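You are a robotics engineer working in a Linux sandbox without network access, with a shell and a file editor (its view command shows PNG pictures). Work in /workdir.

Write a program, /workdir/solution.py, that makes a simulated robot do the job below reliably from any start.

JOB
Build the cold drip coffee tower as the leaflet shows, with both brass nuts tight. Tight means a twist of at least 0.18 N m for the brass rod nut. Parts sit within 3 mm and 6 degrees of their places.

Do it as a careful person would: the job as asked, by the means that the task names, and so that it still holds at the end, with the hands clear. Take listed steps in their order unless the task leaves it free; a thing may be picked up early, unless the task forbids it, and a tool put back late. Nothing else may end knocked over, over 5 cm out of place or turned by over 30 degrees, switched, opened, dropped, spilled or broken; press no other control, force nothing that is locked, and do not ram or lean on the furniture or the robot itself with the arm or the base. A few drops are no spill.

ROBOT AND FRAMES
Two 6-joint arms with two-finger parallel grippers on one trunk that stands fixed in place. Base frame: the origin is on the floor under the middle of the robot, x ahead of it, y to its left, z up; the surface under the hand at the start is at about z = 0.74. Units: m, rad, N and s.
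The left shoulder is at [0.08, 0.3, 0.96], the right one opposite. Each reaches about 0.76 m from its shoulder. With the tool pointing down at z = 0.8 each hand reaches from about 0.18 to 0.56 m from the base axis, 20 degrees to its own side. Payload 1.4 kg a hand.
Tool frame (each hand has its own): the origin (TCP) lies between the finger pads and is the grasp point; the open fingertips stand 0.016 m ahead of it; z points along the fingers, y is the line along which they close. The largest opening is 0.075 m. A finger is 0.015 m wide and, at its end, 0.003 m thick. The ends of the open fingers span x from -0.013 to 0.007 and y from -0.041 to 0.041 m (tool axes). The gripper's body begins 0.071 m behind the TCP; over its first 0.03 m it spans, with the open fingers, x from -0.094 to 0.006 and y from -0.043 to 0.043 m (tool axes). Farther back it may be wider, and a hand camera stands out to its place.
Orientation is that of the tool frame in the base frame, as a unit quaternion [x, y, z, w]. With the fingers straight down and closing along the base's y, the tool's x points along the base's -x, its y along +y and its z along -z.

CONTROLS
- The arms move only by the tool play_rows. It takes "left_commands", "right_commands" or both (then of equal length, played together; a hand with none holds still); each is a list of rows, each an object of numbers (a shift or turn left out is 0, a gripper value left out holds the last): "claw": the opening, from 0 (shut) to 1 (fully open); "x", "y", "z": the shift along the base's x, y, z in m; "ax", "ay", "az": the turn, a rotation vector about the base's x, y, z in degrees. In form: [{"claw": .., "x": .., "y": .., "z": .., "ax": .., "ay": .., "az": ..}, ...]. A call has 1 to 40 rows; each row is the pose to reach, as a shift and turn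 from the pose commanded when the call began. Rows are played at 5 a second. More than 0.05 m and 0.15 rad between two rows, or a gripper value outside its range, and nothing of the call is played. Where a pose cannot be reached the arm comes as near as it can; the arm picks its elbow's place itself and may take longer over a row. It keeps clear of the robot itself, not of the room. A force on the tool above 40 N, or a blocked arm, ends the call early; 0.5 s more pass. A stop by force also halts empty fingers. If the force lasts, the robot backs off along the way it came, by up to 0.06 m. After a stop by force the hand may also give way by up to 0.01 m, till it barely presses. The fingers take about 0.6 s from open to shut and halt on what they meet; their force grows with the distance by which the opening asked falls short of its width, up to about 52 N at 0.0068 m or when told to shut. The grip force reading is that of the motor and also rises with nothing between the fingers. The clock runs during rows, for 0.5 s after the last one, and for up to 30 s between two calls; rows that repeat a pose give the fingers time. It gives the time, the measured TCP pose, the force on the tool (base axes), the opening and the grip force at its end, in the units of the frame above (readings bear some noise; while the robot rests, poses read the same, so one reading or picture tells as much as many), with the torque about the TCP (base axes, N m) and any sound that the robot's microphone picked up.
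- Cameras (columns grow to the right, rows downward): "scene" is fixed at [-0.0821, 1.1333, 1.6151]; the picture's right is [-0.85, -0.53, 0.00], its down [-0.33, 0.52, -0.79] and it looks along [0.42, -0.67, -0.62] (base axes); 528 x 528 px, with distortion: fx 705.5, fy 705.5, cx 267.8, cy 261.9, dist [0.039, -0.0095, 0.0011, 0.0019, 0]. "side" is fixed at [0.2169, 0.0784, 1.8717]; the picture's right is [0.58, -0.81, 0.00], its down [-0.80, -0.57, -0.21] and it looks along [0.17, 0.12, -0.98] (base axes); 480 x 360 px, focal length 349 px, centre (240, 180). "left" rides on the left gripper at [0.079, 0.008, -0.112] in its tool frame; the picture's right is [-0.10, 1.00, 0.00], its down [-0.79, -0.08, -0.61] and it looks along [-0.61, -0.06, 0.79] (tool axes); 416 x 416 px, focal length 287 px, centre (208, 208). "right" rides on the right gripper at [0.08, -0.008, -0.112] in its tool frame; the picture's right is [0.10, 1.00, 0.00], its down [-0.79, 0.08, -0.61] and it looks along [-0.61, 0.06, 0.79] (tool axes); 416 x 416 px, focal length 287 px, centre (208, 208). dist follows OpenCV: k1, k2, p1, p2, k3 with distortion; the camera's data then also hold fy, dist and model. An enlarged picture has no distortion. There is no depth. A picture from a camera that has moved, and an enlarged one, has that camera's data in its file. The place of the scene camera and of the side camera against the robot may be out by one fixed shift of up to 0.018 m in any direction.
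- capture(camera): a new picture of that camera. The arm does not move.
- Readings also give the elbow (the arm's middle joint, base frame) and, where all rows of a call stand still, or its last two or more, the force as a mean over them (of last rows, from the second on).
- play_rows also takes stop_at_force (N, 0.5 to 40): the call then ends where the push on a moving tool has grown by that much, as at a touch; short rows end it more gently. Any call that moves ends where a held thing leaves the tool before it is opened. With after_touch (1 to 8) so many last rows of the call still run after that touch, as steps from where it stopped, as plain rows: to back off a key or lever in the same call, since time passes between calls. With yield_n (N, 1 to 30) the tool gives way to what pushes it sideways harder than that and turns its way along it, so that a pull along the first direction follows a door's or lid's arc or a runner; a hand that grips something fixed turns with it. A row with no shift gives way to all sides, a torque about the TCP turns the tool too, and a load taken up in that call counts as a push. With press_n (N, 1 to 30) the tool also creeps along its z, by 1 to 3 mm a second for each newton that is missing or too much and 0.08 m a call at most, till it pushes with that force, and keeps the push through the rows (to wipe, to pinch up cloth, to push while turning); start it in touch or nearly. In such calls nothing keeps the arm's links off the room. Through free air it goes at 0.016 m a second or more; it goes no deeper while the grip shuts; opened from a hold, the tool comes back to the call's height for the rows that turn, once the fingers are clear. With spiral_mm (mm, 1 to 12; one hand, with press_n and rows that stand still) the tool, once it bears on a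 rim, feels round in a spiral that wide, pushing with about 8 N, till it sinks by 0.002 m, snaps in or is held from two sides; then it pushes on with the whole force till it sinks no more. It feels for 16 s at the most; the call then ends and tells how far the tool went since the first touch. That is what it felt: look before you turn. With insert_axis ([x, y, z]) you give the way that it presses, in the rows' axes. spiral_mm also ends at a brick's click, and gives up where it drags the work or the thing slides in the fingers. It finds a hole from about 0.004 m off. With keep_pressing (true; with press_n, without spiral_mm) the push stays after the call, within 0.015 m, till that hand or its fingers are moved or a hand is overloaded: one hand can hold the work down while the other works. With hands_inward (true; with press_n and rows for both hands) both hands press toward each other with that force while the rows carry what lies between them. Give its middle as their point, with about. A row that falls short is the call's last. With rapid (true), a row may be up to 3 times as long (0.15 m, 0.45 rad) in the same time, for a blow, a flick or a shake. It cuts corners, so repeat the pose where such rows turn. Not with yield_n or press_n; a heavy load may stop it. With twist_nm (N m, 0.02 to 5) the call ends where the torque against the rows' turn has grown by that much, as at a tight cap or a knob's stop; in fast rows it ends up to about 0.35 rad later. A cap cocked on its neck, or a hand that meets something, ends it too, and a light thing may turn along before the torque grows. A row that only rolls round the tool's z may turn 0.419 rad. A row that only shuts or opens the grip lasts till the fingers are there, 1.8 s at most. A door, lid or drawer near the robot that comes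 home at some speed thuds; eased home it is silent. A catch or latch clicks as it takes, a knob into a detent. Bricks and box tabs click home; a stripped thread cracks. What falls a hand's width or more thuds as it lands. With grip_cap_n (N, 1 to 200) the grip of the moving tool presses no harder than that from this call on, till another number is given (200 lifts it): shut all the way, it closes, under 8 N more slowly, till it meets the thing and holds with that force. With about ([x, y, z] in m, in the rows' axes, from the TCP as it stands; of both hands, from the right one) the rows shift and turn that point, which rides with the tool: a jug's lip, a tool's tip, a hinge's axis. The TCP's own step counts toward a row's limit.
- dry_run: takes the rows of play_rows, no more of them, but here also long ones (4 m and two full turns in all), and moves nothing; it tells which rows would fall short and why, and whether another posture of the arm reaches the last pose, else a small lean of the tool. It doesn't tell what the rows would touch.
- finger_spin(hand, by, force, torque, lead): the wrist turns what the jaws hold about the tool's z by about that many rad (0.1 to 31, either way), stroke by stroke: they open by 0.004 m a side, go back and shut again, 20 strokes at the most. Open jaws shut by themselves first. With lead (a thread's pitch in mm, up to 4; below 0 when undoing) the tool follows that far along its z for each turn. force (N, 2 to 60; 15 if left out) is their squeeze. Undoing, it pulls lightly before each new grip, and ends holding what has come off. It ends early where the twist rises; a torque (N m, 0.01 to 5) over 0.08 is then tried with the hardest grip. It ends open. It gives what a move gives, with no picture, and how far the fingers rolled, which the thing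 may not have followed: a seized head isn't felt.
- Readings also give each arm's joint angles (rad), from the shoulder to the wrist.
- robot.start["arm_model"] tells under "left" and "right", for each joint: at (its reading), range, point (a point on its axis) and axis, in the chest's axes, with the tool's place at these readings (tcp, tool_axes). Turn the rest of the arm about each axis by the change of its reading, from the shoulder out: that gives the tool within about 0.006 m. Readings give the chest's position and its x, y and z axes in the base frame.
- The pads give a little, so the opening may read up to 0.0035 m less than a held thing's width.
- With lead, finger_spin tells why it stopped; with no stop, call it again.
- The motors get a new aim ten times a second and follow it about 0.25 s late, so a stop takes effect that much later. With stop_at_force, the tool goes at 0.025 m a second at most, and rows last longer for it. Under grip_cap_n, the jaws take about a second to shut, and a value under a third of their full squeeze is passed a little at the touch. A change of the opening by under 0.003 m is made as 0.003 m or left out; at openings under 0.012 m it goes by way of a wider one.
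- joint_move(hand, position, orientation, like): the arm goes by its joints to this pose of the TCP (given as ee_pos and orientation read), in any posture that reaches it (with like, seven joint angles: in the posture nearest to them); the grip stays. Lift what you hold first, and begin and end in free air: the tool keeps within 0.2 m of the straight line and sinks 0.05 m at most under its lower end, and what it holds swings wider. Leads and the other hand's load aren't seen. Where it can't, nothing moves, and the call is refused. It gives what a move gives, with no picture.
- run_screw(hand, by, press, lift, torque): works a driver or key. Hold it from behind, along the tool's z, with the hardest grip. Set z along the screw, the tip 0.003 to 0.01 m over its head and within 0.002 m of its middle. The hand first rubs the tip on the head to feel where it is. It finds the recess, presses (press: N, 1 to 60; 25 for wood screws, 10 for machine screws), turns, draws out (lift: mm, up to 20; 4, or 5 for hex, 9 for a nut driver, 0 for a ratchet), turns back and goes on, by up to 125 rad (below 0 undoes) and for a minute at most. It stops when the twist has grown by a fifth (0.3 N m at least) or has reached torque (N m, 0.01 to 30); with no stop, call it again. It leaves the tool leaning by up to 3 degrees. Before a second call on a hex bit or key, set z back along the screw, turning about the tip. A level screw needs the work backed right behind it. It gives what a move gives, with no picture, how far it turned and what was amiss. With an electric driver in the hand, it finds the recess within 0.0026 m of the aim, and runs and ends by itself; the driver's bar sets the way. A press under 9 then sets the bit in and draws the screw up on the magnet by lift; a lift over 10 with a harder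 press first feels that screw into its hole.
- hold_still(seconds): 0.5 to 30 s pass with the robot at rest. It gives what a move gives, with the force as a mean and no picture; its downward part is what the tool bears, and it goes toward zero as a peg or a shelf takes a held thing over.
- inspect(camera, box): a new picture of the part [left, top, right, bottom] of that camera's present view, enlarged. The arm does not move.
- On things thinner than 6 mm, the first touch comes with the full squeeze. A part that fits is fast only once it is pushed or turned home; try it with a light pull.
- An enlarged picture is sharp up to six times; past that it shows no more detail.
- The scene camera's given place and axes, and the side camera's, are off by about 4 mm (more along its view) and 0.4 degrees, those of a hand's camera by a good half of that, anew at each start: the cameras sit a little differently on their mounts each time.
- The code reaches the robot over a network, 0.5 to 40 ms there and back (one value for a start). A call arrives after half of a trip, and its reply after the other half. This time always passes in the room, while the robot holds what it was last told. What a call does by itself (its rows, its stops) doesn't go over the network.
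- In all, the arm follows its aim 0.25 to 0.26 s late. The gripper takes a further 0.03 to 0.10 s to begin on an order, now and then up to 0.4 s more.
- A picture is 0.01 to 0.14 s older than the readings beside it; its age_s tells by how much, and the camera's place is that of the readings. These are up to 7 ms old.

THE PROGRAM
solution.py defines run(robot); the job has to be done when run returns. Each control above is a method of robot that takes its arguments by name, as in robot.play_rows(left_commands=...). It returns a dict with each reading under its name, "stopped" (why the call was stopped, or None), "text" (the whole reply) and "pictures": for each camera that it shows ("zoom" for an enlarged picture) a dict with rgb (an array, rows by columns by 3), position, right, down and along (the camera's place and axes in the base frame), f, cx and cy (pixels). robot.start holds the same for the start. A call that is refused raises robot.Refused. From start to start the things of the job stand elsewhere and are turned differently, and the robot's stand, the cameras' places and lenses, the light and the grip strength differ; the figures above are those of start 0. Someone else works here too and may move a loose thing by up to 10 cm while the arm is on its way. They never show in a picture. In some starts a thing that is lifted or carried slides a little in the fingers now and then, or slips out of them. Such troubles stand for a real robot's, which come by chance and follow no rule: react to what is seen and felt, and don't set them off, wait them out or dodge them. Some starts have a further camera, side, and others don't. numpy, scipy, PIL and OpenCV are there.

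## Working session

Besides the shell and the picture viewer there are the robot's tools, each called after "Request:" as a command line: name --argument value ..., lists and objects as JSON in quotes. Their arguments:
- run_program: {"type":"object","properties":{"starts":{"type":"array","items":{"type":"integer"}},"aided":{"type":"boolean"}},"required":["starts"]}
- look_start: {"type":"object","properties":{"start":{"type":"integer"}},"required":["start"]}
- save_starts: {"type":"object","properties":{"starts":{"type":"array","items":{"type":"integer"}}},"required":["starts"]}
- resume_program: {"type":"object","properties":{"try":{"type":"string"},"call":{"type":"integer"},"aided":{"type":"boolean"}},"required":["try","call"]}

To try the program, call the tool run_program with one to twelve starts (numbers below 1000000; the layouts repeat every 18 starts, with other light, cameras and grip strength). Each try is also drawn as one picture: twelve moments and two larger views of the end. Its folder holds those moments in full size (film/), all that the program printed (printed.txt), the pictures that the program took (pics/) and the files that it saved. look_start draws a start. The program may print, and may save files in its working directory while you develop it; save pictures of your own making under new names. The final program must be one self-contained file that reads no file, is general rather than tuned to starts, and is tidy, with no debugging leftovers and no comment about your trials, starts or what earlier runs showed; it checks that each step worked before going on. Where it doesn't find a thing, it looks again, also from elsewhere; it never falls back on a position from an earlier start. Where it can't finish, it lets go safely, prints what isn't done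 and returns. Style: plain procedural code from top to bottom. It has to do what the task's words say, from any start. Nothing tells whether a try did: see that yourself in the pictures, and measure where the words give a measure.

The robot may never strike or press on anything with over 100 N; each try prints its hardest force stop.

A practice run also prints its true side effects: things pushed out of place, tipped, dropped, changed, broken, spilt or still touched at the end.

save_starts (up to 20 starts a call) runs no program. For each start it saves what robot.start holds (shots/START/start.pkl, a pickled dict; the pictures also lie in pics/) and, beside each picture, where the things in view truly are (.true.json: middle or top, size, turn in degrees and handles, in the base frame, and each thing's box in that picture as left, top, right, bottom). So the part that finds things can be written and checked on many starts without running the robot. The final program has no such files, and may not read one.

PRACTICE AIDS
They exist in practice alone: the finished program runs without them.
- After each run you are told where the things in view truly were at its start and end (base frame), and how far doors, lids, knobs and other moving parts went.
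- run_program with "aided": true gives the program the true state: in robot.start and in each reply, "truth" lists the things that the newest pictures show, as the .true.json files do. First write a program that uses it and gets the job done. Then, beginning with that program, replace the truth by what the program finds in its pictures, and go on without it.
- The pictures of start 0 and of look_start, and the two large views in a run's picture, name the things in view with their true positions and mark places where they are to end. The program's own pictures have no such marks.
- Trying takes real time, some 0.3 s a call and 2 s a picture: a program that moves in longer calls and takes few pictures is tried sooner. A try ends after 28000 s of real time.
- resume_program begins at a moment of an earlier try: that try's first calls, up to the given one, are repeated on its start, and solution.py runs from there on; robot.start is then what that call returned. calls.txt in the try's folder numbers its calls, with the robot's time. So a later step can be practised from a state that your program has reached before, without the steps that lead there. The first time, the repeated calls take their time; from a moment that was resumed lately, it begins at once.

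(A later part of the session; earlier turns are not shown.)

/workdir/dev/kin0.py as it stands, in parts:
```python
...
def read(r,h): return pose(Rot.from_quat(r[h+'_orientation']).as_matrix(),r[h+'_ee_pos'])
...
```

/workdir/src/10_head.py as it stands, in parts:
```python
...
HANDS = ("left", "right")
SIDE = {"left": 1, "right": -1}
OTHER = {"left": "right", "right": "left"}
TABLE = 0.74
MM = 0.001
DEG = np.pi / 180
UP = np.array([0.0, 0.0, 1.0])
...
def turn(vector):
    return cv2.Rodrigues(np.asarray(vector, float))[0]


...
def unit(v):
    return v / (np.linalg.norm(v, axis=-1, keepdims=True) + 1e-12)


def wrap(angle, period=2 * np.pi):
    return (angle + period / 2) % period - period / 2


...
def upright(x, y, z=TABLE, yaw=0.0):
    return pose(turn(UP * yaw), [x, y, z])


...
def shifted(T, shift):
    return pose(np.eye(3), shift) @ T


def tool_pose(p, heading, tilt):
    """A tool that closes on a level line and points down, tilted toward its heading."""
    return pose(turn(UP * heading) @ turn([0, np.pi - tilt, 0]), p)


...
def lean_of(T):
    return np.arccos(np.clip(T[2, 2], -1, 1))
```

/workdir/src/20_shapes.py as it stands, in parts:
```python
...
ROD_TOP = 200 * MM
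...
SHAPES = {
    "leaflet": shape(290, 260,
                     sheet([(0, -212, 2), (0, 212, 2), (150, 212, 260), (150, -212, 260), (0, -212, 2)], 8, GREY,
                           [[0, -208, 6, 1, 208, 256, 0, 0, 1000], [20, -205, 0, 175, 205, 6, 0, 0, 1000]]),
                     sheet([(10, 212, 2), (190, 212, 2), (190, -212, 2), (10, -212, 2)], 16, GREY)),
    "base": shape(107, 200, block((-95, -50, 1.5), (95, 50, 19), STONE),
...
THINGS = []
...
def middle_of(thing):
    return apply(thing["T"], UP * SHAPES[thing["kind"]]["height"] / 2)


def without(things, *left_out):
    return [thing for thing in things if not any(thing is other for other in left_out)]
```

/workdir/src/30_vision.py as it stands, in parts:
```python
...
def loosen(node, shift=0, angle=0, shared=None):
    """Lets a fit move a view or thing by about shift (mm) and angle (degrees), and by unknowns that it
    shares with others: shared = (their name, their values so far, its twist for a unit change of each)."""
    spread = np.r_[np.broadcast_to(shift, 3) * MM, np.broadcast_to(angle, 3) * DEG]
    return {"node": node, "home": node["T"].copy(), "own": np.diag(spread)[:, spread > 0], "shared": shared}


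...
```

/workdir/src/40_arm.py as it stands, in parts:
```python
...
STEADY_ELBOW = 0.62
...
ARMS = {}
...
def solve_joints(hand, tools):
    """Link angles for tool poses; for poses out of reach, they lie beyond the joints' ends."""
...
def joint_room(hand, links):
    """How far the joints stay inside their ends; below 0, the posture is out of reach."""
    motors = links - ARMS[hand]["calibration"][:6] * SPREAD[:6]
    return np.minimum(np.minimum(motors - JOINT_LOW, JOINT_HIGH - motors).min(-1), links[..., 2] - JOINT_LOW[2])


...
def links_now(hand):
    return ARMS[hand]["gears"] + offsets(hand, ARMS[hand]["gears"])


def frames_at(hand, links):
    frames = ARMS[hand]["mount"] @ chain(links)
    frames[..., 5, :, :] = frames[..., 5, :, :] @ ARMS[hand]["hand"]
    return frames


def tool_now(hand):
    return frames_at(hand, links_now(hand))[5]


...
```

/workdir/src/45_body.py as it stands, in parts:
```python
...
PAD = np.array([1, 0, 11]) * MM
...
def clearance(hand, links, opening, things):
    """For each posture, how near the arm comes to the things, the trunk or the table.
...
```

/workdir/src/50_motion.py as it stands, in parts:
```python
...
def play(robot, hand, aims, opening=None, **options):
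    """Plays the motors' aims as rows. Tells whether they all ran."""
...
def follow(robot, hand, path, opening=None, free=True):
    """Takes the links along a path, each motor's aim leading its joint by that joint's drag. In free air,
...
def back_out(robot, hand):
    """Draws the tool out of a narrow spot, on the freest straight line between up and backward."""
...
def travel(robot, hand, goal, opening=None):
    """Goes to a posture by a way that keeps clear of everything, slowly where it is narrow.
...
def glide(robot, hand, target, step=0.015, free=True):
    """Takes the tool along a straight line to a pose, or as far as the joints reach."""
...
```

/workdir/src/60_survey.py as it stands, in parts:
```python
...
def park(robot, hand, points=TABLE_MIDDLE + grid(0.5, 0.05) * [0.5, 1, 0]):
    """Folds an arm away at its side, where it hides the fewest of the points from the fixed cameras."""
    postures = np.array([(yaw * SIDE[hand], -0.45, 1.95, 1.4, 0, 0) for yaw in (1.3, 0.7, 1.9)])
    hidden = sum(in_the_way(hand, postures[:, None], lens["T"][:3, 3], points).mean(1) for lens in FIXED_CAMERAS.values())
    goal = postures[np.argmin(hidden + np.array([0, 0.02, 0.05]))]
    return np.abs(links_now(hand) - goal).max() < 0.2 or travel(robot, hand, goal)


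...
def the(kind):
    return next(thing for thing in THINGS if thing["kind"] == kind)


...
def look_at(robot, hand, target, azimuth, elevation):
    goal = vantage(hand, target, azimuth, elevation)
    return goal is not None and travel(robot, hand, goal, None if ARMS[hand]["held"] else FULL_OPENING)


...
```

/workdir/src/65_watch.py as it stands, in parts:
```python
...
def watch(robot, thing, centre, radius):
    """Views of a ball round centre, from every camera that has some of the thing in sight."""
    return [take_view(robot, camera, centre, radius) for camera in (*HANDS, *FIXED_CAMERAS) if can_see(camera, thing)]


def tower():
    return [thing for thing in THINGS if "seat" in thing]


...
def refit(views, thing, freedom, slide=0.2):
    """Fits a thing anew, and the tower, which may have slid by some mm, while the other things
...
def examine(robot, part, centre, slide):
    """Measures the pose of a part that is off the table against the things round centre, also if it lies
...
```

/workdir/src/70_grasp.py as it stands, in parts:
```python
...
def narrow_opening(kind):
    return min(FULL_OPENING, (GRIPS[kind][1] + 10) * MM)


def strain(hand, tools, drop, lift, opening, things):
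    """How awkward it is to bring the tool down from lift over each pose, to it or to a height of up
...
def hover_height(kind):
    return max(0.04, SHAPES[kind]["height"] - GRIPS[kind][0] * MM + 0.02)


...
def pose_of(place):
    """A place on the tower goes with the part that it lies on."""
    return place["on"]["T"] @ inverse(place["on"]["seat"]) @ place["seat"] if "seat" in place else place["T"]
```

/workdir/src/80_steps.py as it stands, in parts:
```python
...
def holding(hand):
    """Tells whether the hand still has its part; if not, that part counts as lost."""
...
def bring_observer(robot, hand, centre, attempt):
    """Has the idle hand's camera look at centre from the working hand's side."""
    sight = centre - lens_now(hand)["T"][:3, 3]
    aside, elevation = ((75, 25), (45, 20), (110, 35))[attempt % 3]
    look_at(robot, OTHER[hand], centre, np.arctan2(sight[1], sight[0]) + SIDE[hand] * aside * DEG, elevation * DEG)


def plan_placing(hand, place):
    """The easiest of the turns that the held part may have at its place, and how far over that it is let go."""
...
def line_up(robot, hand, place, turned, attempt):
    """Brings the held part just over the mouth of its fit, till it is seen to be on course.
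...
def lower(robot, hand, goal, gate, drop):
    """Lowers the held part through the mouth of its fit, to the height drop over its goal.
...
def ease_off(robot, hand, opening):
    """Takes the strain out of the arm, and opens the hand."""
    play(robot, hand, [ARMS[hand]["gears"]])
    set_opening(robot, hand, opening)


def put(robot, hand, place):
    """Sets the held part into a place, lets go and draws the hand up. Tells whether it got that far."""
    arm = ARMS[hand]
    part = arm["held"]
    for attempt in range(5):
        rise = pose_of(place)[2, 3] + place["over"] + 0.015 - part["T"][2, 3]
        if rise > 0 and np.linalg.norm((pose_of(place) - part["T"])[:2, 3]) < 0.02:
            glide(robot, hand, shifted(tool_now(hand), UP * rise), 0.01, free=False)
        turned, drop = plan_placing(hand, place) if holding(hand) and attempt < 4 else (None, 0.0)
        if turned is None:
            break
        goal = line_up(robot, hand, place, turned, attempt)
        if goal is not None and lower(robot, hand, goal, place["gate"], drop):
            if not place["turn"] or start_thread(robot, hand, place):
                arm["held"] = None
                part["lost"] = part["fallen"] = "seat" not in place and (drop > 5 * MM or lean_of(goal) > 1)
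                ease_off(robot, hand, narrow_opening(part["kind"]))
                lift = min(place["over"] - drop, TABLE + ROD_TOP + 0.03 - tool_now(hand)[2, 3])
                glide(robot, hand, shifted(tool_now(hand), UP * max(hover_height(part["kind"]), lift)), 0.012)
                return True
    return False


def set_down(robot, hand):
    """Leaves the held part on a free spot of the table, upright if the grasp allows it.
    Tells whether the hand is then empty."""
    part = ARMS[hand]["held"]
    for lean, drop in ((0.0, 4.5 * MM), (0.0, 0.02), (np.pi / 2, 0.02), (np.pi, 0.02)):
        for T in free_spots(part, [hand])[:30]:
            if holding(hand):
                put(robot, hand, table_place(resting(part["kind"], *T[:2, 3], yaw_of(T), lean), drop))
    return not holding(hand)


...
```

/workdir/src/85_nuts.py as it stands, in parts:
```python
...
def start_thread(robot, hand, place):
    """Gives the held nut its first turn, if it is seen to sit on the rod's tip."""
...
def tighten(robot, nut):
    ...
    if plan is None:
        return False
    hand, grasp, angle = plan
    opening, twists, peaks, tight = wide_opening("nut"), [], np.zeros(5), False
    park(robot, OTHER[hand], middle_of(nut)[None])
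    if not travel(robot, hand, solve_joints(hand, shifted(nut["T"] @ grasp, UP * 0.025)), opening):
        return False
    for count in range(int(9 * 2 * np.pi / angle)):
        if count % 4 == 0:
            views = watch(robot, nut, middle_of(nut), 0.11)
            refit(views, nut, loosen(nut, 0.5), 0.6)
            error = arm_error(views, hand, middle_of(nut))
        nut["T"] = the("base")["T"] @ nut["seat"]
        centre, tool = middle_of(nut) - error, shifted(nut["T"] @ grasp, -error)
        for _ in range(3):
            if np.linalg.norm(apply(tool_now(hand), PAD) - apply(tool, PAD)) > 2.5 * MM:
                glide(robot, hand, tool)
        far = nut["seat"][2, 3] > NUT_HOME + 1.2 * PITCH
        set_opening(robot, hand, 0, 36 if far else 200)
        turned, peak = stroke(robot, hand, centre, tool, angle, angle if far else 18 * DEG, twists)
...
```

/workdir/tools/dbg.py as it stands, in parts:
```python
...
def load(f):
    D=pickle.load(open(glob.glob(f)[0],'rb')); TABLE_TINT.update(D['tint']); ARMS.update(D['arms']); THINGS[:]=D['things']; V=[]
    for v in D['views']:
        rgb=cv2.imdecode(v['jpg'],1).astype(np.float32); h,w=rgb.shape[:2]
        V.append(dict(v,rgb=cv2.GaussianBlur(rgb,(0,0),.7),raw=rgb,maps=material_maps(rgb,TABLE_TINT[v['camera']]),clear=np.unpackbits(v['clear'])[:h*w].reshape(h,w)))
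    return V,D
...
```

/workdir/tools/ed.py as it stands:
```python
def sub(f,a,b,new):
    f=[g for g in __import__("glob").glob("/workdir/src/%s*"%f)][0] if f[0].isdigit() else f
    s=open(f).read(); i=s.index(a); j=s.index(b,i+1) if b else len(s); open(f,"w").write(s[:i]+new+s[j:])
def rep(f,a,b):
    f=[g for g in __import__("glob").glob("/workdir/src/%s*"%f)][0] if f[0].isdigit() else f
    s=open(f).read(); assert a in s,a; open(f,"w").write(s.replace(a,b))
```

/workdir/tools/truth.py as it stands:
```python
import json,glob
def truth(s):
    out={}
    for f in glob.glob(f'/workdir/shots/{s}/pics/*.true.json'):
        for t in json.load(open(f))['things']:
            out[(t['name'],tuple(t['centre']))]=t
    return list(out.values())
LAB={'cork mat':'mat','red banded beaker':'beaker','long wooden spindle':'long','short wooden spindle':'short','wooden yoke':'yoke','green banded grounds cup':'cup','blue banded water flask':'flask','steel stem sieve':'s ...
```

```bash
cd /workdir && grep -n "def tool_pose" -A8 src/*.py; grep -n "def gap" -A16 src/*.py; cat > /tmp/p.py <<'E'
exec(open('/workdir/tools/dbg.py').read())
for run,dx in (('36',0),('37',0),('40',0),('41',0),('40',.15)):
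    S=pickle.load(open('/workdir/runs/024_start%s/state16.pkl'%run,'rb')); ARMS.update(S[0]); THINGS[:]=S[1]
    for t in THINGS: t['T']=shifted(t['T'],np.array([dx,0,0]))
    p=the('beaker'); out=[]
    for hand in HANDS:
        G=[(h,t,a) for h in range(20,64,6) for t in range(50,100,3) for a in range(-30,31,4)]
        tools=np.array([tool_pose(p['T'][:3,3]+UP*h*MM,a*DEG,t*DEG)@upright(*-PAD) for h,t,a in G])
        c=strain(hand,tools,0,0.0,0.066,THINGS)[0][0]; out.append((round(c.min(),1),G[c.argmin()],np.isfinite(c).sum()))
    print(run,'grip',out)
    out=[];t0=time.time()
    for d in range(0,360,30):
        u=turn(UP*d*DEG)[:,0]; best=(np.inf,)
        G=[(h,t,a,r) for h in (25,45) for t in range(30,95,10) for a in range(-120,121,15) for r in range(-90,91,30)]
        tools=np.array([tool_pose(p['T'][:3,3]+UP*h*MM+u*.034,a*DEG,t*DEG)@upright(0,0,0,r*DEG)@upright(0,0,-.014) for h,t,a,r in G])
        for hand in HANDS:
            c=strain(hand,tools,0,0.0,0.0,THINGS)[0][0]; best=min(best,(round(c.min(),1),hand[0],G[c.argmin()],int(np.isfinite(c).sum())))
        out.append('%d:%s'%(d,' '.join(map(str,best)) if np.isfinite(best[0]) else '-'))
    print('   ',*out,round(time.time()-t0))
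E
python3 /tmp/p.py
```

```text
src/10_head.py:61:def tool_pose(p, heading, tilt):
src/10_head.py-62-    """A tool that closes on a level line and points down, tilted toward its heading."""
src/10_head.py-63-    return pose(turn(UP * heading) @ turn([0, np.pi - tilt, 0]), p)
src/10_head.py-64-
src/10_head.py-65-
src/10_head.py-66-def twisted(T, twist):
src/10_head.py-67-    """The pose shifted by twist[:3] and turned about its own origin by twist[3:]."""
src/10_head.py-68-    return pose(turn(twist[3:]) @ T[:3, :3], T[:3, 3] + twist[:3])
src/10_head.py-69-
src/20_shapes.py:149:def gap(thing, centres, radii):
src/20_shapes.py-150-    """The distance of each ball from the thing; it is exact only up to 4 cm."""
src/20_shapes.py-151-    form, local = SHAPES[thing["kind"]], among_solids(thing, centres)
src/20_shapes.py-152-    solids = form["solids"]
src/20_shapes.py-153-    result = np.maximum(solids[:, :3].min(0) - local, local - solids[:, 3:6].max(0)).max(-1)
src/20_shapes.py-154-    near = result - radii < 0.04
src/20_shapes.py-155-    if near.any():
src/20_shapes.py-156-        p = local[near][:, None]
src/20_shapes.py-157-        box = np.maximum(solids[:, :3] - p, p - solids[:, 3:6])
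src/20_shapes.py-158-        r = np.hypot(p[..., 0] - solids[:, 6], p[..., 1])
src/20_shapes.py-159-        flat = np.maximum(box[..., :2].max(-1), np.maximum(r - solids[:, 8], solids[:, 7] - r))
src/20_shapes.py-160-        both = np.maximum(flat, box[..., 2])
src/20_shapes.py-161-        result[near] = np.where(both < 0, both, np.hypot(flat.clip(0), box[..., 2].clip(0))).min(1)
src/20_shapes.py-162-    return result - radii
src/20_shapes.py-163-
src/20_shapes.py-164-
src/20_shapes.py-165-def is_vessel(thing):
36 grip [(np.float64(inf), (20, 50, -30), np.int64(0)), (np.float64(inf), (20, 50, -30), np.int64(0))]
    0:- 30:3.0 l (25, 40, -105, -60) 2 60:4.2 l (25, 50, -105, -90) 1 90:3.5 l (25, 70, -45, 60) 4 120:2.1 l (45, 70, -30, -30) 62 150:1.9 r (25, 70, 30, 0) 79 180:1.6 r (25, 60, 45, -30) 166 210:1.7 r (25, 60, 45, -60) 207 240:1.8 r (25, 70, 30, 30) 115 270:2.8 r (25, 70, 60, -90) 9 300:3.6 r (25, 80, 105, 60) 5 330:5.2 r (45, 80, 105, 30) 2 21
37 grip [(np.float64(inf), (20, 50, -30), np.int64(0)), (np.float64(inf), (20, 50, -30), np.int64(0))]
    0:- 30:- 60:5.1 l (25, 80, -90, -90) 1 90:2.4 l (25, 70, -45, 60) 6 120:1.5 l (25, 70, -30, -30) 126 150:1.4 l (25, 60, -45, 60) 216 180:1.4 l (25, 60, -45, 30) 189 210:1.6 r (25, 60, 15, 60) 199 240:1.5 r (25, 60, 15, 30) 88 270:2.8 r (25, 70, 45, -30) 7 300:- 330:- 21
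40 grip [(np.float64(inf), (20, 50, -30), np.int64(0)), (np.float64(inf), (20, 50, -30), np.int64(0))]
    0:- 30:2.9 l (25, 40, -105, -60) 8 60:2.4 l (25, 40, -105, -90) 20 90:4.7 l (25, 70, -105, -90) 1 120:2.3 l (25, 70, 0, 0) 49 150:1.8 l (25, 40, -30, 90) 141 180:1.4 r (25, 60, 45, -30) 189 210:1.5 r (25, 60, 45, -60) 223 240:1.6 r (25, 70, 30, 30) 142 270:2.2 r (25, 70, 60, -30) 23 300:- 330:- 22
41 grip [(np.float64(inf), (20, 50, -30), np.int64(0)), (np.float64(inf), (20, 50, -30), np.int64(0))]
    0:- 30:2.4 l (25, 40, -120, -60) 2 60:- 90:5.2 l (25, 80, -60, 60) 1 120:3.2 l (25, 70, -45, -90) 23 150:2.0 r (25, 70, 30, 0) 22 180:1.5 r (25, 60, 45, -30) 66 210:1.4 r (25, 70, 60, -30) 105 240:1.6 r (25, 70, 60, -30) 83 270:2.6 r (25, 70, 45, -60) 8 300:2.6 r (45, 70, 105, 60) 15 330:3.6 r (45, 80, 105, 30) 8 18
40 grip [(np.float64(inf), (20, 50, -30), np.int64(0)), (np.float64(inf), (20, 50, -30), np.int64(0))]
    0:- 30:- 60:- 90:5.0 l (25, 70, -45, 90) 1 120:1.7 l (25, 70, -15, -30) 85 150:1.5 l (25, 60, -15, -60) 212 180:1.4 r (25, 70, 30, -30) 226 210:1.4 l (25, 60, -15, 30) 187 240:1.4 r (25, 70, 30, 30) 180 270:2.2 r (25, 70, 60, -30) 35 300:- 330:- 19
```

```bash
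cd /workdir && cat tools/ed.py; sed -n 76,142p src/45_body.py; grep -n "def look_at" -A32 src/60_survey.py; grep -n "def park" -A26 src/60_survey.py; grep -n "def on_table" -A6 src/*.py; grep -n "def loosen(" -A16 src/*.py; grep -n "def landmarks" -A5 src/*.py;  grep -n "def loose_parts" -A5 src/*.py
```

```text
def sub(f,a,b,new):
    f=[g for g in __import__("glob").glob("/workdir/src/%s*"%f)][0] if f[0].isdigit() else f
    s=open(f).read(); i=s.index(a); j=s.index(b,i+1) if b else len(s); open(f,"w").write(s[:i]+new+s[j:])
def rep(f,a,b):
    f=[g for g in __import__("glob").glob("/workdir/src/%s*"%f)][0] if f[0].isdigit() else f
    s=open(f).read(); assert a in s,a; open(f,"w").write(s.replace(a,b))
def travel_clearance(hand, links, opening=FULL_OPENING):
    """The clearance of an arm under way, with its load, also from the other arm."""
    arm = ARMS[hand]
    things = without(THINGS, arm["held"])
    tools = frames_at(hand, links)[..., 5, :, :]
    least = np.minimum(clearance(hand, links, opening, things), tools[..., 2, 3] - TABLE - 0.016)
    if arm["held"]:
        points = SHAPES[arm["held"]["kind"]]["points"]
        load = apply_each(tools @ arm["grip"], points[RANDOM.integers(len(points), size=100)])
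        least = np.minimum(least, np.minimum(room_around(load, 0.0, things + [TRUNK]), load[..., 2].min(-1) - TABLE))
    return np.minimum(least, arms_apart(hand, links, links_now(OTHER[hand])))


def joint_path(corners, step):
    """Postures along straight legs in joint space, so near that nothing moves much over step between two."""
    lengths = np.r_[0, np.cumsum(np.linalg.norm(np.diff(corners, axis=0) * [0.6, 0.6, 0.4, 0.3, 0.25, 0.15], axis=1))]
    at = np.linspace(0, lengths[-1], int(lengths[-1] / step) + 2)
    return np.column_stack([np.interp(at, lengths, column) for column in np.transpose(corners)])


def random_stops(hand, ends, boldness):
    """Two postures to pass on the way between two ends: the tool drawn up and back from each, or a swerve of the joints."""
    tools = frames_at(hand, ends)[:, 5]
    tools[:, :3, 3] += RANDOM.uniform(0, 0.16, (2, 1)) * UP - RANDOM.uniform(0, 0.35, (2, 1)) ** 2 * tools[:, :3, 2]
    swerve = RANDOM.uniform([-0.2, -1, -0.4, -0.7, -0.2, -0.2], [0.2, 0, 0.9, 0.5, 0.2, 0.2], (2, 6)) * boldness
    return np.where(RANDOM.random((2, 1)) < 0.5, solve_joints(hand, tools),
                    ends + (ends[::-1] - ends) * RANDOM.uniform(0, 0.7, (2, 1)) ** 2 + swerve)


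def plan_path(hand, goal, opening):
    """The corners of a short way to a posture that keeps clear of everything, or None."""
    ends = np.array([links_now(hand), goal])
    end_room, end_points = travel_clearance(hand, ends, opening), frames_at(hand, ends)[:, 5, :3, 3]
    stops = best_stops = ends + (ends[::-1] - ends) / 4
    passable, best_cost = None, np.inf
    for attempt in range(600):
        if attempt > 20 and attempt % 2:
            stops = best_stops + RANDOM.normal(0, 0.12, (2, 6)) * RANDOM.uniform(0, 1.3, (2, 1)) ** 2
        elif attempt:
            stops = np.where(RANDOM.random((2, 1)) < 0.7, random_stops(hand, ends, min(1.3, 0.2 + attempt / 30)), best_stops)
        way = np.vstack([ends[0], stops.clip(JOINT_LOW + 0.08, JOINT_HIGH - 0.08), goal])
        for step in (0.04, 0.012):
            path = joint_path(way, step)
            away = np.linalg.norm(frames_at(hand, path)[:, 5, None, :3, 3] - end_points, axis=2)
            wanted = np.minimum(0.03, (end_room - 0.003 - 0.2 * np.abs(end_room) + 0.15 * away).min(1))
            shortfall = np.maximum(wanted - travel_clearance(hand, path, opening), 0)
            cost = step * (shortfall + 0.0005).sum()
            if cost > best_cost:
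                break
        else:
            best_stops, best_cost = way[1:3], cost
            if (shortfall <= (0.6 + attempt / 3000) * wanted.clip(0)).all():
                passable, worst = way, shortfall.max()
        if passable is not None and worst <= attempt * 0.1 * MM:
            break
    return passable


def in_the_way(hand, links, eyes, points):
    """Whether the arm, fingers aside, comes between an eye and a point."""
    large = BODY_RADII > 13 * MM
    centres = np.concatenate(body_at(hand, links, 0.0), -2)[..., large, :] - points[..., None, :]
    sight = (eyes - points)[..., None, :]
    along = np.clip((centres * sight).sum(-1) / (sight ** 2).sum(-1), 0, 1)
    return (np.linalg.norm(centres - along[..., None] * sight, axis=-1) < BODY_RADII[large] + 0.02).any(-1)


208:def look_at(robot, hand, target, azimuth, elevation):
209-    goal = vantage(hand, target, azimuth, elevation)
210-    return goal is not None and travel(robot, hand, goal, None if ARMS[hand]["held"] else FULL_OPENING)
211-
212-
213-def bearing(hand, point):
214-    return np.arctan2(*(point - ARMS[hand]["mount"][:3, 3])[1::-1])
215-
216-
217-def sweep(robot, hand):
218-    """Views of the hand's half of the table; they also show where its fingertips are."""
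219-    shots = []
220-    for posture in OVERLOOKS * [SIDE[hand], 1, 1, 1, SIDE[hand], SIDE[hand]]:
221-        if travel(robot, hand, posture, FULL_OPENING):
222-            shots.append((robot.capture(camera=hand)["pictures"][hand], ARMS[hand]["gears"]))
223-    park(robot, hand)
224-    TABLE_TINT[hand] = table_tint(np.hstack([picture["rgb"] for picture, _ in shots]))
225-    arm, tips = ARMS[hand], {"kind": "fingertips", "T": np.eye(4)}
226-    views = [dict(make_view(picture, hand), gears=gears, T=arm["given_camera"]) for picture, gears in shots]
227-    fit(views, [tips], [loosen(tips, 3)], (6, 6, 4, 3, 2, 1.5))
228-    arm["given_camera"] = inverse(tips["T"]) @ arm["given_camera"]
229-    calibrate(hand, arm["calibration"])
230-    return [dict(hide_arms(dict(view, T=lens_now(hand)["T"])), T=camera_basis(hand, view["gears"])[0]) for view in views]
231-
232-
233-def take_stock(views):
234-    """Seeks the missing things, and anew those that the views don't bear out well."""
235-    for thing in landmarks():
236-        share, visible = support(views, thing, surroundings())
237-        if share < least_support(thing) + 0.12 or visible < 0.5:
238-            THINGS[:] = without(THINGS, thing)
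239-    for leaflet in without(THINGS, *landmarks()):
240-        fit(views, [leaflet], [on_table(leaflet, 40)], (25, 12, 6), surroundings())
34:def park(robot, hand, points=TABLE_MIDDLE + grid(0.5, 0.05) * [0.5, 1, 0]):
35-    """Folds an arm away at its side, where it hides the fewest of the points from the fixed cameras."""
36-    postures = np.array([(yaw * SIDE[hand], -0.45, 1.95, 1.4, 0, 0) for yaw in (1.3, 0.7, 1.9)])
37-    hidden = sum(in_the_way(hand, postures[:, None], lens["T"][:3, 3], points).mean(1) for lens in FIXED_CAMERAS.values())
38-    goal = postures[np.argmin(hidden + np.array([0, 0.02, 0.05]))]
39-    return np.abs(links_now(hand) - goal).max() < 0.2 or travel(robot, hand, goal)
40-
41-
42-def take_view(robot, camera, centre=None, radius=0.0):
43-    """A new view of a camera, or an enlarged one of a ball round centre."""
44-    lens = lens_now(camera)
45-    share = 1.0
46-    if centre is not None:
47-        share = 2 * radius * lens["f"] / np.linalg.norm(centre - lens["T"][:3, 3]) / lens["size"].min()
48-    if share > 0.8 and camera in HANDS:
49-        picture = robot.capture(camera=camera)["pictures"][camera]
50-    else:
51-        half = lens["size"] * np.clip(share, 1 / 6, 0.8) / 2
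52-        middle = np.clip(project(lens, centre), half, lens["size"] - half)
53-        box = np.r_[middle - half, middle + half].round().astype(int).tolist()
54-        picture = robot.inspect(camera=camera, box=box)["pictures"]["zoom"]
55-    view = dict(make_view(picture, camera), T=lens["T"].copy())
56-    if camera in HANDS:
57-        view["gears"] = ARMS[camera]["gears"]
58-    return hide_arms(view)
59-
60-
src/60_survey.py:127:def on_table(thing, shift):
src/60_survey.py-128-    return loosen(thing, (shift, shift, 0), (0, 0, shift * shows_yaw(thing)))
src/60_survey.py-129-
src/60_survey.py-130-
src/60_survey.py-131-def missing_kinds():
src/60_survey.py-132-    kinds = list(SEARCH_ORDER)
src/60_survey.py-133-    for thing in THINGS:
src/30_vision.py:233:def loosen(node, shift=0, angle=0, shared=None):
src/30_vision.py-234-    """Lets a fit move a view or thing by about shift (mm) and angle (degrees), and by unknowns that it
src/30_vision.py-235-    shares with others: shared = (their name, their values so far, its twist for a unit change of each)."""
src/30_vision.py-236-    spread = np.r_[np.broadcast_to(shift, 3) * MM, np.broadcast_to(angle, 3) * DEG]
src/30_vision.py-237-    return {"node": node, "home": node["T"].copy(), "own": np.diag(spread)[:, spread > 0], "shared": shared}
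src/30_vision.py-238-
src/30_vision.py-239-
src/30_vision.py-240-def match_edges(views, things, reach, others):
src/30_vision.py-241-    matches = []
src/30_vision.py-242-    for view in views:
src/30_vision.py-243-        hiding = [thing for thing in without(others, *things) + things if thing is TRUNK or in_sight(view, thing)]
src/30_vision.py-244-        for thing in things:
src/30_vision.py-245-            if in_sight(view, thing):
src/30_vision.py-246-                pixels = max(2, int(round(reach * pixels_per_mm(view, thing))))
src/30_vision.py-247-                match = find_edges(view, outline(view, thing, hiding), pixels)
src/30_vision.py-248-                if match and len(match["points"]) > 3:
src/30_vision.py-249-                    match["local"] = apply(inverse(thing["T"]), match["points"])
src/60_survey.py:145:def landmarks():
src/60_survey.py-146-    return [thing for thing in THINGS if thing["kind"] != "leaflet"]
src/60_survey.py-147-
src/60_survey.py-148-
src/60_survey.py-149-def loose_parts():
src/60_survey.py-150-    return [thing for thing in landmarks() if "seat" not in thing]
src/60_survey.py:149:def loose_parts():
src/60_survey.py-150-    return [thing for thing in landmarks() if "seat" not in thing]
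src/60_survey.py-151-
src/60_survey.py-152-
src/60_survey.py-153-def the(kind):
src/60_survey.py-154-    return next(thing for thing in THINGS if thing["kind"] == kind)
```

```bash
cd /workdir && sed -n 178,207p src/60_survey.py; grep -n "def without" -A3 src/*.py;  grep -n "def surroundings" -A4 src/*.py; cat dev/x_valve.py | head -30
```

```text
        if view["camera"] in HANDS:
            hand = view["camera"]
            camera, basis = camera_basis(hand, view["gears"])
            loose.append(dict(loosen(view, 0.6, 0.12, (hand, ARMS[hand]["calibration"], basis)), home=camera))
        else:
            loose.append(loosen(view, 20, 1))
    changes = fit(views, landmarks(), loose, reaches, surroundings())
    for hand, change in changes.items():
        calibrate(hand, ARMS[hand]["calibration"] + change)


def vantage(hand, target, azimuth, elevation):
    """A free posture in which the hand's camera looks at the target, as nearly as may be from these angles."""
    angles = RANDOM.uniform([-2.4, 0.25], [2.4, 1.3], (1200, 2))
    sight = np.array([-np.sin(20 * DEG), 0, np.cos(20 * DEG)])
    tools = np.array([tool_pose(target, a, 70 * DEG - e)
                      @ pose(np.eye(3), -ARMS[hand]["camera"][:3, 3] - sight * RANDOM.uniform(0.24, 0.42))
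                      for a, e in angles])
    links, eyes = solve_joints(hand, tools), (tools @ ARMS[hand]["camera"])[:, :3, 3]
    good = (joint_room(hand, links) > 0.1) & (links[:, 2] > STEADY_ELBOW)
    good &= ~in_the_way(OTHER[hand], links_now(OTHER[hand]), eyes, target)
    for thing in without(surroundings(), *landmarks()):
        good &= ~crossed(thing, target, eyes, np.full(len(tools), -1))
    good[good] = (travel_clearance(hand, links[good]) > 0.035) & (arms_apart(hand, links[good], links_now(OTHER[hand])) > 0.1)
    if not good.any():
        return None
    hiding = sum(in_the_way(hand, links[good], lens["T"][:3, 3], target) for lens in FIXED_CAMERAS.values())
    return links[good][(np.linalg.norm(wrap(angles[good] - [azimuth, elevation]), axis=1) + 0.4 * hiding).argmin()]


src/20_shapes.py:173:def without(things, *left_out):
src/20_shapes.py-174-    return [thing for thing in things if not any(thing is other for other in left_out)]
src/20_shapes.py-175-
src/20_shapes.py-176-
src/60_survey.py:157:def surroundings():
src/60_survey.py-158-    return THINGS + [TRUNK]
src/60_survey.py-159-
src/60_survey.py-160-
src/60_survey.py-161-def register(view):
def truth_of(robot, *kinds):
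    robot.capture(camera='scene')
    log(' TRUTH', *['%s %s %s %s' % (t['name'][-6:], t['centre'], t['foot_top_z'], t['tilt']) for t in DEV['truth'] if any(k in t['name'] for k in kinds)])
@hook('lower')
def _(g, robot, hand, goal, *a):
    part = ARMS[hand]['held']; r = g(robot, hand, goal, *a)
    if part['kind'] in ('valve', 'lid') and 'seat' in the('flask'):
        truth_of(robot, part['kind'], 'flask'); real_play = play
        def spy(*a, **k):
            r = real_play(*a, **k); log(' press', r, twist_between(goal, part['T']) / [MM, MM, MM, DEG, DEG, DEG], 'F', DEV['last'][hand + '_force'], 'lag', ((ARMS[hand]['aim'] - ARMS[hand]['gears']) * 1e3).round()); truth_of(robot, part['kind'], 'flask'); return r
        globals()['play'] = spy; press(robot, hand, 0.02 if part['kind'] == 'valve' and not r else part['T'][2, 3] - goal[2, 3] - 2 * MM); play(robot, hand, [ARMS[hand]['gears']] * 2); globals()['play'] = real_play
        return True
    return r
@hook('strain_at')
def _(g, hand, part, *a):
    return g(hand, part, *a) + (part['kind'] == 'valve') * 6 * (1.1 - TILTS[:, None]).clip(0)
@hook('clear_the_site')
def _(g, robot):
    if the('base')['T'][0, 3] > .57: return g(robot)
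    DEV['limit'] = DEV['calls'] + 330
    if the('spreader')['T'][0, 3] > .7:
        log('==== STEP spreader'); log('RESULT', bring(robot, the('spreader'), table_place(free_spots(the('spreader'), ['right'])[0])))
    flask = the('flask'); hand = 'left' if flask['T'][1, 3] > 0 else 'right'; c = middle_of(flask)
    views = []
    for aside in (-.6, .6):
        if look_at(robot, hand, c, bearing(hand, c) + aside, .6): views.append(take_view(robot, hand, c, .13))
    refit(views + [take_view(robot, cam, c, .13) for cam in FIXED_CAMERAS], flask, on_table(flask, 5))
    flask['seat'] = inverse(the('base')['T']) @ flask['T']
    for kind, seat, gate, over in (('valve', 3, 16, 83), ('lid', 80, 6, 27)):
        log('==== STEP', kind); DEV['limit'] = DEV['calls'] + 200
```

```bash
cd /workdir && cp -r src /tmp/src_024 && cat > src/87_check.py <<'E'
# ---------------------------------------------------------------- the last check

SWING = np.eye(6)[4]
# How far (mm) the work on the tower may have made each vessel creep; what it carries has some play of its own.
CREEP = {"flask": 1.8, "cup": 1.8, "beaker": 2.3}


def off_centre(robot, part):
    """Measures by how much a part of the tower is seen to stand aside of its place."""
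    seat = part.pop("seat")
    sides = examine(robot, part, middle_of(part), 0.6)[1]
    part["seat"] = seat
    return (part["T"] - the("base")["T"] @ seat)[:3, 3] * [1, 1, 0] * (sides > 0)


def plan_nudge(part, offset):
    """The hand, the side of a vessel that its shut fingers are to push, the posture to start from, and the swing
    of the wrist that pushes by a millimetre. None if the side to which the vessel is off can't be reached."""
    turns = np.array([tool_pose(np.zeros(3), heading * DEG, tilt * DEG) @ upright(0, 0, -14 * MM, roll * DEG)
                      for heading in range(-120, 121, 12) for tilt in range(40, 90, 10) for roll in range(-90, 91, 30)])
    plans = [(np.inf,)]
    for aside in np.array([0, -20, 20, -40, 40, -55, 55]) * DEG:
        side = turn(UP * aside) @ unit(offset)
        tools = shifted(turns, part["T"][:3, 3] + side * (SHAPES[part["kind"]]["radius"] + 3 * MM) + UP * 28 * MM)
        for hand in HANDS:
            links = solve_joints(hand, tools)
            lever = (tools - frames_at(hand, links + 0.01 * SWING)[:, 5])[:, :3, 3] @ side / 0.01
            good = (joint_room(hand, links) > 0.1) & (np.abs(lever) > 0.1)
            if good.any():
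                links, steps = links[good], SWING * MM / lever[good, None]
                costs = 400 * np.abs(steps @ SWING) + np.linalg.norm(offset) * abs(np.sin(aside)) / MM
                for count, things in ((-10, THINGS), (-4, THINGS), (3, without(THINGS, part))):
                    costs += strain(hand, frames_at(hand, links + count * steps)[:, 5], 0, 0, 0.0, things)[0][0] / 2
                best = costs.argmin()
                plans.append((costs[best], hand, side, links[best] - 10 * steps[best], steps[best]))
    cost, *plan = min(plans, key=lambda plan: plan[0])
    return plan if np.isfinite(cost) else None


def nudge(robot, part, hand, side, start, step):
    """Pushes a vessel from one side till it is seen to stand in the middle. The wrist's swing is soft and steady."""
    arm = ARMS[hand]
    if not (park(robot, OTHER[hand], middle_of(part)[None]) and travel(robot, hand, start, 0.0)):
        return
    bring_observer(robot, hand, middle_of(part), 0)
    follow(robot, hand, [links_now(hand) + 2 * step])
    for _ in range(24):
        strained = abs(arm["aim"] - arm["gears"]) @ SWING > 0.08
        if strained or off_centre(robot, part) @ side < 0.7 * MM or not play(robot, hand, [arm["aim"] + step]):
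            break
    follow(robot, hand, [links_now(hand) - 8 * step], free=False)
    back_out(robot, hand)


def recentre(robot, part):
    """Nudges a vessel back that has crept off its place. Tells whether it ends within 3 mm of it."""
    for attempt in range(3):
        for hand in HANDS:
            look_at(robot, hand, middle_of(part), -0.6 * SIDE[hand], 0.3)
        offset = off_centre(robot, part)
        plan = attempt < 2 and np.linalg.norm(offset) > CREEP[part["kind"]] * MM and plan_nudge(part, offset)
        if not plan:
            break
        nudge(robot, part, *plan)
    return np.linalg.norm(offset) < 3 * MM


E
python3 - <<'E'
exec(open('/workdir/tools/ed.py').read())
sub('80','def put(robot','def set_down','''def withdraw(robot, hand, place):
    """Draws the held part up out of its fit, with no more than a light pull. Tells whether it came free."""
    part, tool, seat, gain = ARMS[hand]["held"], tool_now(hand), pose_of(place)[:3, 3], np.inf
    near = np.linalg.norm(part["T"][:2, 3] - seat[:2]) < 0.02
    while near and gain > 5 * MM and part["T"][2, 3] < seat[2] + place["over"] + 8 * MM and holding(hand):
        z = tool_now(hand)[2, 3]
        glide(robot, hand, shifted(tool, UP * (z + 0.015 - tool[2, 3])), 0.01, free=False)
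        gain = tool_now(hand)[2, 3] - z
    return gain > 5 * MM or part["T"][2, 3] > seat[2] + place["gate"] + 5 * MM


def let_go(robot, hand, place, drop):
    """Leaves the held part in or over its place, and draws the hand up."""
    kind, ARMS[hand]["held"] = ARMS[hand]["held"]["kind"], None
    ease_off(robot, hand, narrow_opening(kind))
    lift = min(place["over"] - drop, TABLE + ROD_TOP + 0.03 - tool_now(hand)[2, 3])
    glide(robot, hand, shifted(tool_now(hand), UP * max(hover_height(kind), lift)), 0.012)


def put(robot, hand, place):
    """Sets the held part into a place and lets go. Tells whether it got that far."""
    part = ARMS[hand]["held"]
    withdraw(robot, hand, place)
    for attempt in range(4):
        turned, drop = plan_placing(hand, place) if holding(hand) else (None, 0.0)
        if turned is None:
            break
        goal = line_up(robot, hand, place, turned, attempt)
        home = goal is not None and lower(robot, hand, goal, place["gate"], drop)
        home = home and (not place["turn"] or start_thread(robot, hand, place))
        # A part that has caught in its fit is left there: a harder pull would lift the tower.
        if home or (holding(hand) and not withdraw(robot, hand, place)):
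            part["lost"] = part["fallen"] = "seat" not in place and (drop > 5 * MM or lean_of(pose_of(place)) > 1)
            let_go(robot, hand, place, drop)
            return True
    return False


''')
rep('85','''        if count % 4 == 0:
            views = watch(robot, nut, middle_of(nut), 0.11)
            refit(views, nut, loosen(nut, 0.5), 0.6)
''','''        # A stroke under load may have shifted the tower.
        if count % 4 == 0 or peaks[-1] > 0.1:
            views = watch(robot, nut, middle_of(nut), 0.11)
            refit(views, nut, loosen(nut, 0.5), 0.6 + 4 * peaks[-1])
''')
rep('90','''            break
    for hand in HANDS:
        park(robot, hand)''','''            break
    else:
        for kind in CREEP:
            if not recentre(robot, the(kind)):
                print("Not quite in its place:", kind)
    for hand in HANDS:
        park(robot, hand)''')
E
grep -n "def shifted" -A6 src/10_head.py;  grep -n "def upright" -A4 src/10_head.py
cat > /tmp/p.py <<'E'
exec(open('/workdir/tools/dbg.py').read())
for run,dx in (('36',0),('37',0),('41',0),('40',.15)):
    S=pickle.load(open('/workdir/runs/024_start%s/state16.pkl'%run,'rb')); ARMS.update(S[0]); THINGS[:]=S[1]
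    for t in THINGS: t['T']=shifted(t['T'],np.array([dx,0,0]))
    for kind in CREEP:
        out=[];t0=time.time()
        for d in range(0,360,40):
            r=plan_nudge(the(kind),turn(UP*d*DEG)[:,0]*.0028)
            out.append('%d:%s'%(d,'%s%+d/%.0f'%(r[0][0],round(wrap(np.arctan2(r[1][1],r[1][0])-d*DEG)/DEG),1e3*clearance(r[0],(r[2]+13*r[3])[None],0.,without(THINGS,the(kind)))[0]) if r else '-'))
        print(run,kind,*out,round(time.time()-t0))
E
python3 /tmp/p.py
```

```text
57:def shifted(T, shift):
58-    return pose(np.eye(3), shift) @ T
59-
60-
61-def tool_pose(p, heading, tilt):
62-    """A tool that closes on a level line and points down, tilted toward its heading."""
63-    return pose(turn(UP * heading) @ turn([0, np.pi - tilt, 0]), p)
41:def upright(x, y, z=TABLE, yaw=0.0):
42-    return pose(turn(UP * yaw), [x, y, z])
43-
44-
45-def inverse(T):
Still running in the background as job /tmp/bash_jobs.1000/8d1bfe8f04df (pid 2772).
```

```bash
cat /tmp/bash_jobs.1000/8d1bfe8f04df/stdout | tail -14; top -bn1 | head -12
```

```text
57:def shifted(T, shift):
58-    return pose(np.eye(3), shift) @ T
59-
60-
61-def tool_pose(p, heading, tilt):
62-    """A tool that closes on a level line and points down, tilted toward its heading."""
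63-    return pose(turn(UP * heading) @ turn([0, np.pi - tilt, 0]), p)
41:def upright(x, y, z=TABLE, yaw=0.0):
42-    return pose(turn(UP * yaw), [x, y, z])
43-
44-
45-def inverse(T):
top - 20:51:10 up 22 min,  0 users,  load average: 1.00, 0.91, 0.57
Tasks: 82 total, 2 running, 80 sleep, 0 d-sleep, 0 stopped, 0 zombie
%Cpu(s): 51.3 us,  0.0 sy,  0.0 ni, 48.7 id,  0.0 wa,  0.0 hi,  0.0 si,  0.0 st 
MiB Mem :   3984.7 total,   3545.9 free,    407.9 used,    258.4 buff/cache     
MiB Swap:      0.0 total,      0.0 free,      0.0 used.   3576.8 avail Mem 

  PID USER      PR  NI    VIRT    RES    SHR S  %CPU  %MEM     TIME+ COMMAND
 2780 agent     20   0  489304 100824  44680 R  98.6   2.5   9:44.79 python3.13
    1 root      10 -10   63456  13024   9968 S   4.9   0.3   0:09.97 process_a+
 2802 agent     20   0    8484   5600   3348 R   4.9   0.1   0:00.01 top
    2 root      20   0       0      0      0 S   0.0   0.0   0:00.00 kthreadd
    3 root      20   0       0      0      0 S   0.0   0.0   0:00.00 pool_work+
```

```bash
kill -- -$(cat /tmp/bash_jobs.1000/8d1bfe8f04df/pid); cd /workdir; cat > /tmp/p.py <<'E'
exec(open('/workdir/tools/dbg.py').read())
import cProfile,pstats
S=pickle.load(open('/workdir/runs/024_start36/state16.pkl','rb')); ARMS.update(S[0]); THINGS[:]=S[1]
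cProfile.run("r=plan_nudge(the('beaker'),np.array([-.001,-.003,0]))",'/tmp/prof'); print(r)
pstats.Stats('/tmp/prof').sort_stats('cumtime').print_stats(9)
E
timeout 200 python3 /tmp/p.py | cut -c1-170 | grep -v '^$'; sed -n 140,149p src/20_shapes.py
```

```text
['left', array([-0.32, -0.95,  0.  ]), array([-0.68,  0.65,  2.54, -1.16, -0.57,  0.24]), array([-0.  , -0.  , -0.  , -0.  , -0.01, -0.  ])]
Sun Jan  3 20:58:25 2027    /tmp/prof
         204385 function calls in 14.494 seconds
   Ordered by: cumulative time
   List reduced from 105 to 9 due to restriction <9>
   ncalls  tottime  percall  cumtime  percall filename:lineno(function)
        1    0.000    0.000   14.494   14.494 {built-in method builtins.exec}
        1    0.000    0.000   14.494   14.494 <string>:1(<module>)
        1    0.007    0.007   14.494   14.494 /workdir/src/87_check.py:16(plan_nudge)
       42    0.029    0.001   14.392    0.343 /workdir/src/70_grasp.py:26(strain)
      168    0.025    0.000   14.246    0.085 /workdir/src/45_body.py:59(clearance)
      336    0.769    0.002   14.096    0.042 /workdir/src/45_body.py:48(room_around)
     2773    5.759    0.002   11.641    0.004 /workdir/src/20_shapes.py:149(gap)
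    26288    6.569    0.000    6.569    0.000 {method 'reduce' of 'numpy.ufunc' objects}
    11033    0.019    0.000    5.887    0.001 {method 'max' of 'numpy.ndarray' objects}

def among_solids(thing, points):
    """Points in the axes of a thing's solids; the leaflet's slant with its board."""
    local = apply(inverse(thing["T"]), points)
    if thing["kind"] == "leaflet":
        local[..., 0] -= LEAFLET_SLANT * local[..., 2]
    return local


def gap(thing, centres, radii):
```

```bash
cd /workdir; python3 - <<'E'
exec(open('/workdir/tools/ed.py').read())
sub('87','            good = (joint_room','    cost, *plan','''            good = (joint_room(hand, links) > 0.15) & (links[:, 2] > STEADY_ELBOW) & (np.abs(lever) > 0.1)
            if good.any():
                links, steps = links[good], SWING * MM / lever[good, None]
                free = np.minimum(clearance(hand, links - 10 * steps, 0.0, THINGS),
                                  clearance(hand, links + 3 * steps, 0.0, without(THINGS, part)))
                costs = 0.4 / np.abs(lever[good]) + np.linalg.norm(offset) * abs(np.sin(aside)) / MM
                costs += np.where(free > 3 * MM, 0.012 / free.clip(MM), np.inf)
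                best = costs.argmin()
                plans.append((costs[best], hand, side, links[best] - 10 * steps[best], steps[best]))
''')
E
cat > /tmp/p.py <<'E'
exec(open('/workdir/tools/dbg.py').read())
for run,dx in [(('37',0),('41',0)),(('36',0),('40',.15))][int(sys.argv[1])]:
    S=pickle.load(open('/workdir/runs/024_start%s/state16.pkl'%run,'rb')); ARMS.update(S[0]); THINGS[:]=S[1]
    for t in THINGS: t['T']=shifted(t['T'],np.array([dx,0,0]))
    for kind in CREEP:
        out=[];t0=time.time()
        for d in range(0,360,45):
            r=plan_nudge(the(kind),turn(UP*d*DEG)[:,0]*.0028)
            out.append('%d:%s'%(d,'%s%+d/%.0f'%(r[0][0],round(wrap(np.arctan2(r[1][1],r[1][0])-d*DEG)/DEG),1e3*clearance(r[0],(r[2]+13*r[3])[None],0.,without(THINGS,the(kind)))[0]) if r else '-'))
        print(run,kind,*out,round(time.time()-t0),flush=True)
E
timeout 400 python3 /tmp/p.py 0 > /tmp/a0 & timeout 400 python3 /tmp/p.py 1; wait; cat /tmp/a0
```

```text
36 flask 0:r+0/8 45:l+20/6 90:l+0/7 135:r+0/9 180:r+0/9 225:l+0/9 270:l+0/8 315:r+0/8 41
36 cup 0:r+0/5 45:l+55/9 90:l+0/9 135:r+0/9 180:r+0/9 225:l+0/7 270:r+0/9 315:r-40/9 51
36 beaker 0:r+0/6 45:r+40/18 90:r+0/17 135:r+0/10 180:r+0/9 225:l+0/15 270:l+0/17 315:r-40/8 43
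40 flask 0:r-40/8 45:l+0/5 90:l+0/7 135:r+0/9 180:r+0/9 225:l+0/10 270:r+0/9 315:r+0/6 31
40 cup 0:- 45:l+55/9 90:l+0/7 135:r+0/9 180:r+0/9 225:l+0/10 270:r+0/9 315:r-40/8 45
40 beaker 0:- 45:r+55/19 90:r+0/16 135:r+0/10 180:r+0/14 225:l+0/10 270:l+0/23 315:l-40/21 40
37 flask 0:l+0/7 45:l+0/9 90:r+0/8 135:r+0/10 180:l+0/8 225:l+0/9 270:r+0/7 315:r-20/6 38
37 cup 0:- 45:r+55/9 90:r+0/8 135:r+0/10 180:r+0/9 225:l+0/9 270:r+0/9 315:r-40/7 47
37 beaker 0:- 45:r+55/19 90:r+0/14 135:r+0/10 180:l+0/14 225:l+0/10 270:l+0/18 315:l-40/16 43
41 flask 0:r+0/10 45:r-20/7 90:l+0/8 135:r+0/9 180:r+0/9 225:l+0/9 270:l+0/10 315:r+0/9 27
41 cup 0:r+0/10 45:r-20/7 90:r+20/8 135:r+0/8 180:r+0/9 225:l+0/9 270:r+0/6 315:r+20/9 45
41 beaker 0:r+0/12 45:r-20/8 90:r+0/5 135:r+0/10 180:r+0/14 225:l+0/13 270:l-20/9 315:r+20/9 37
```

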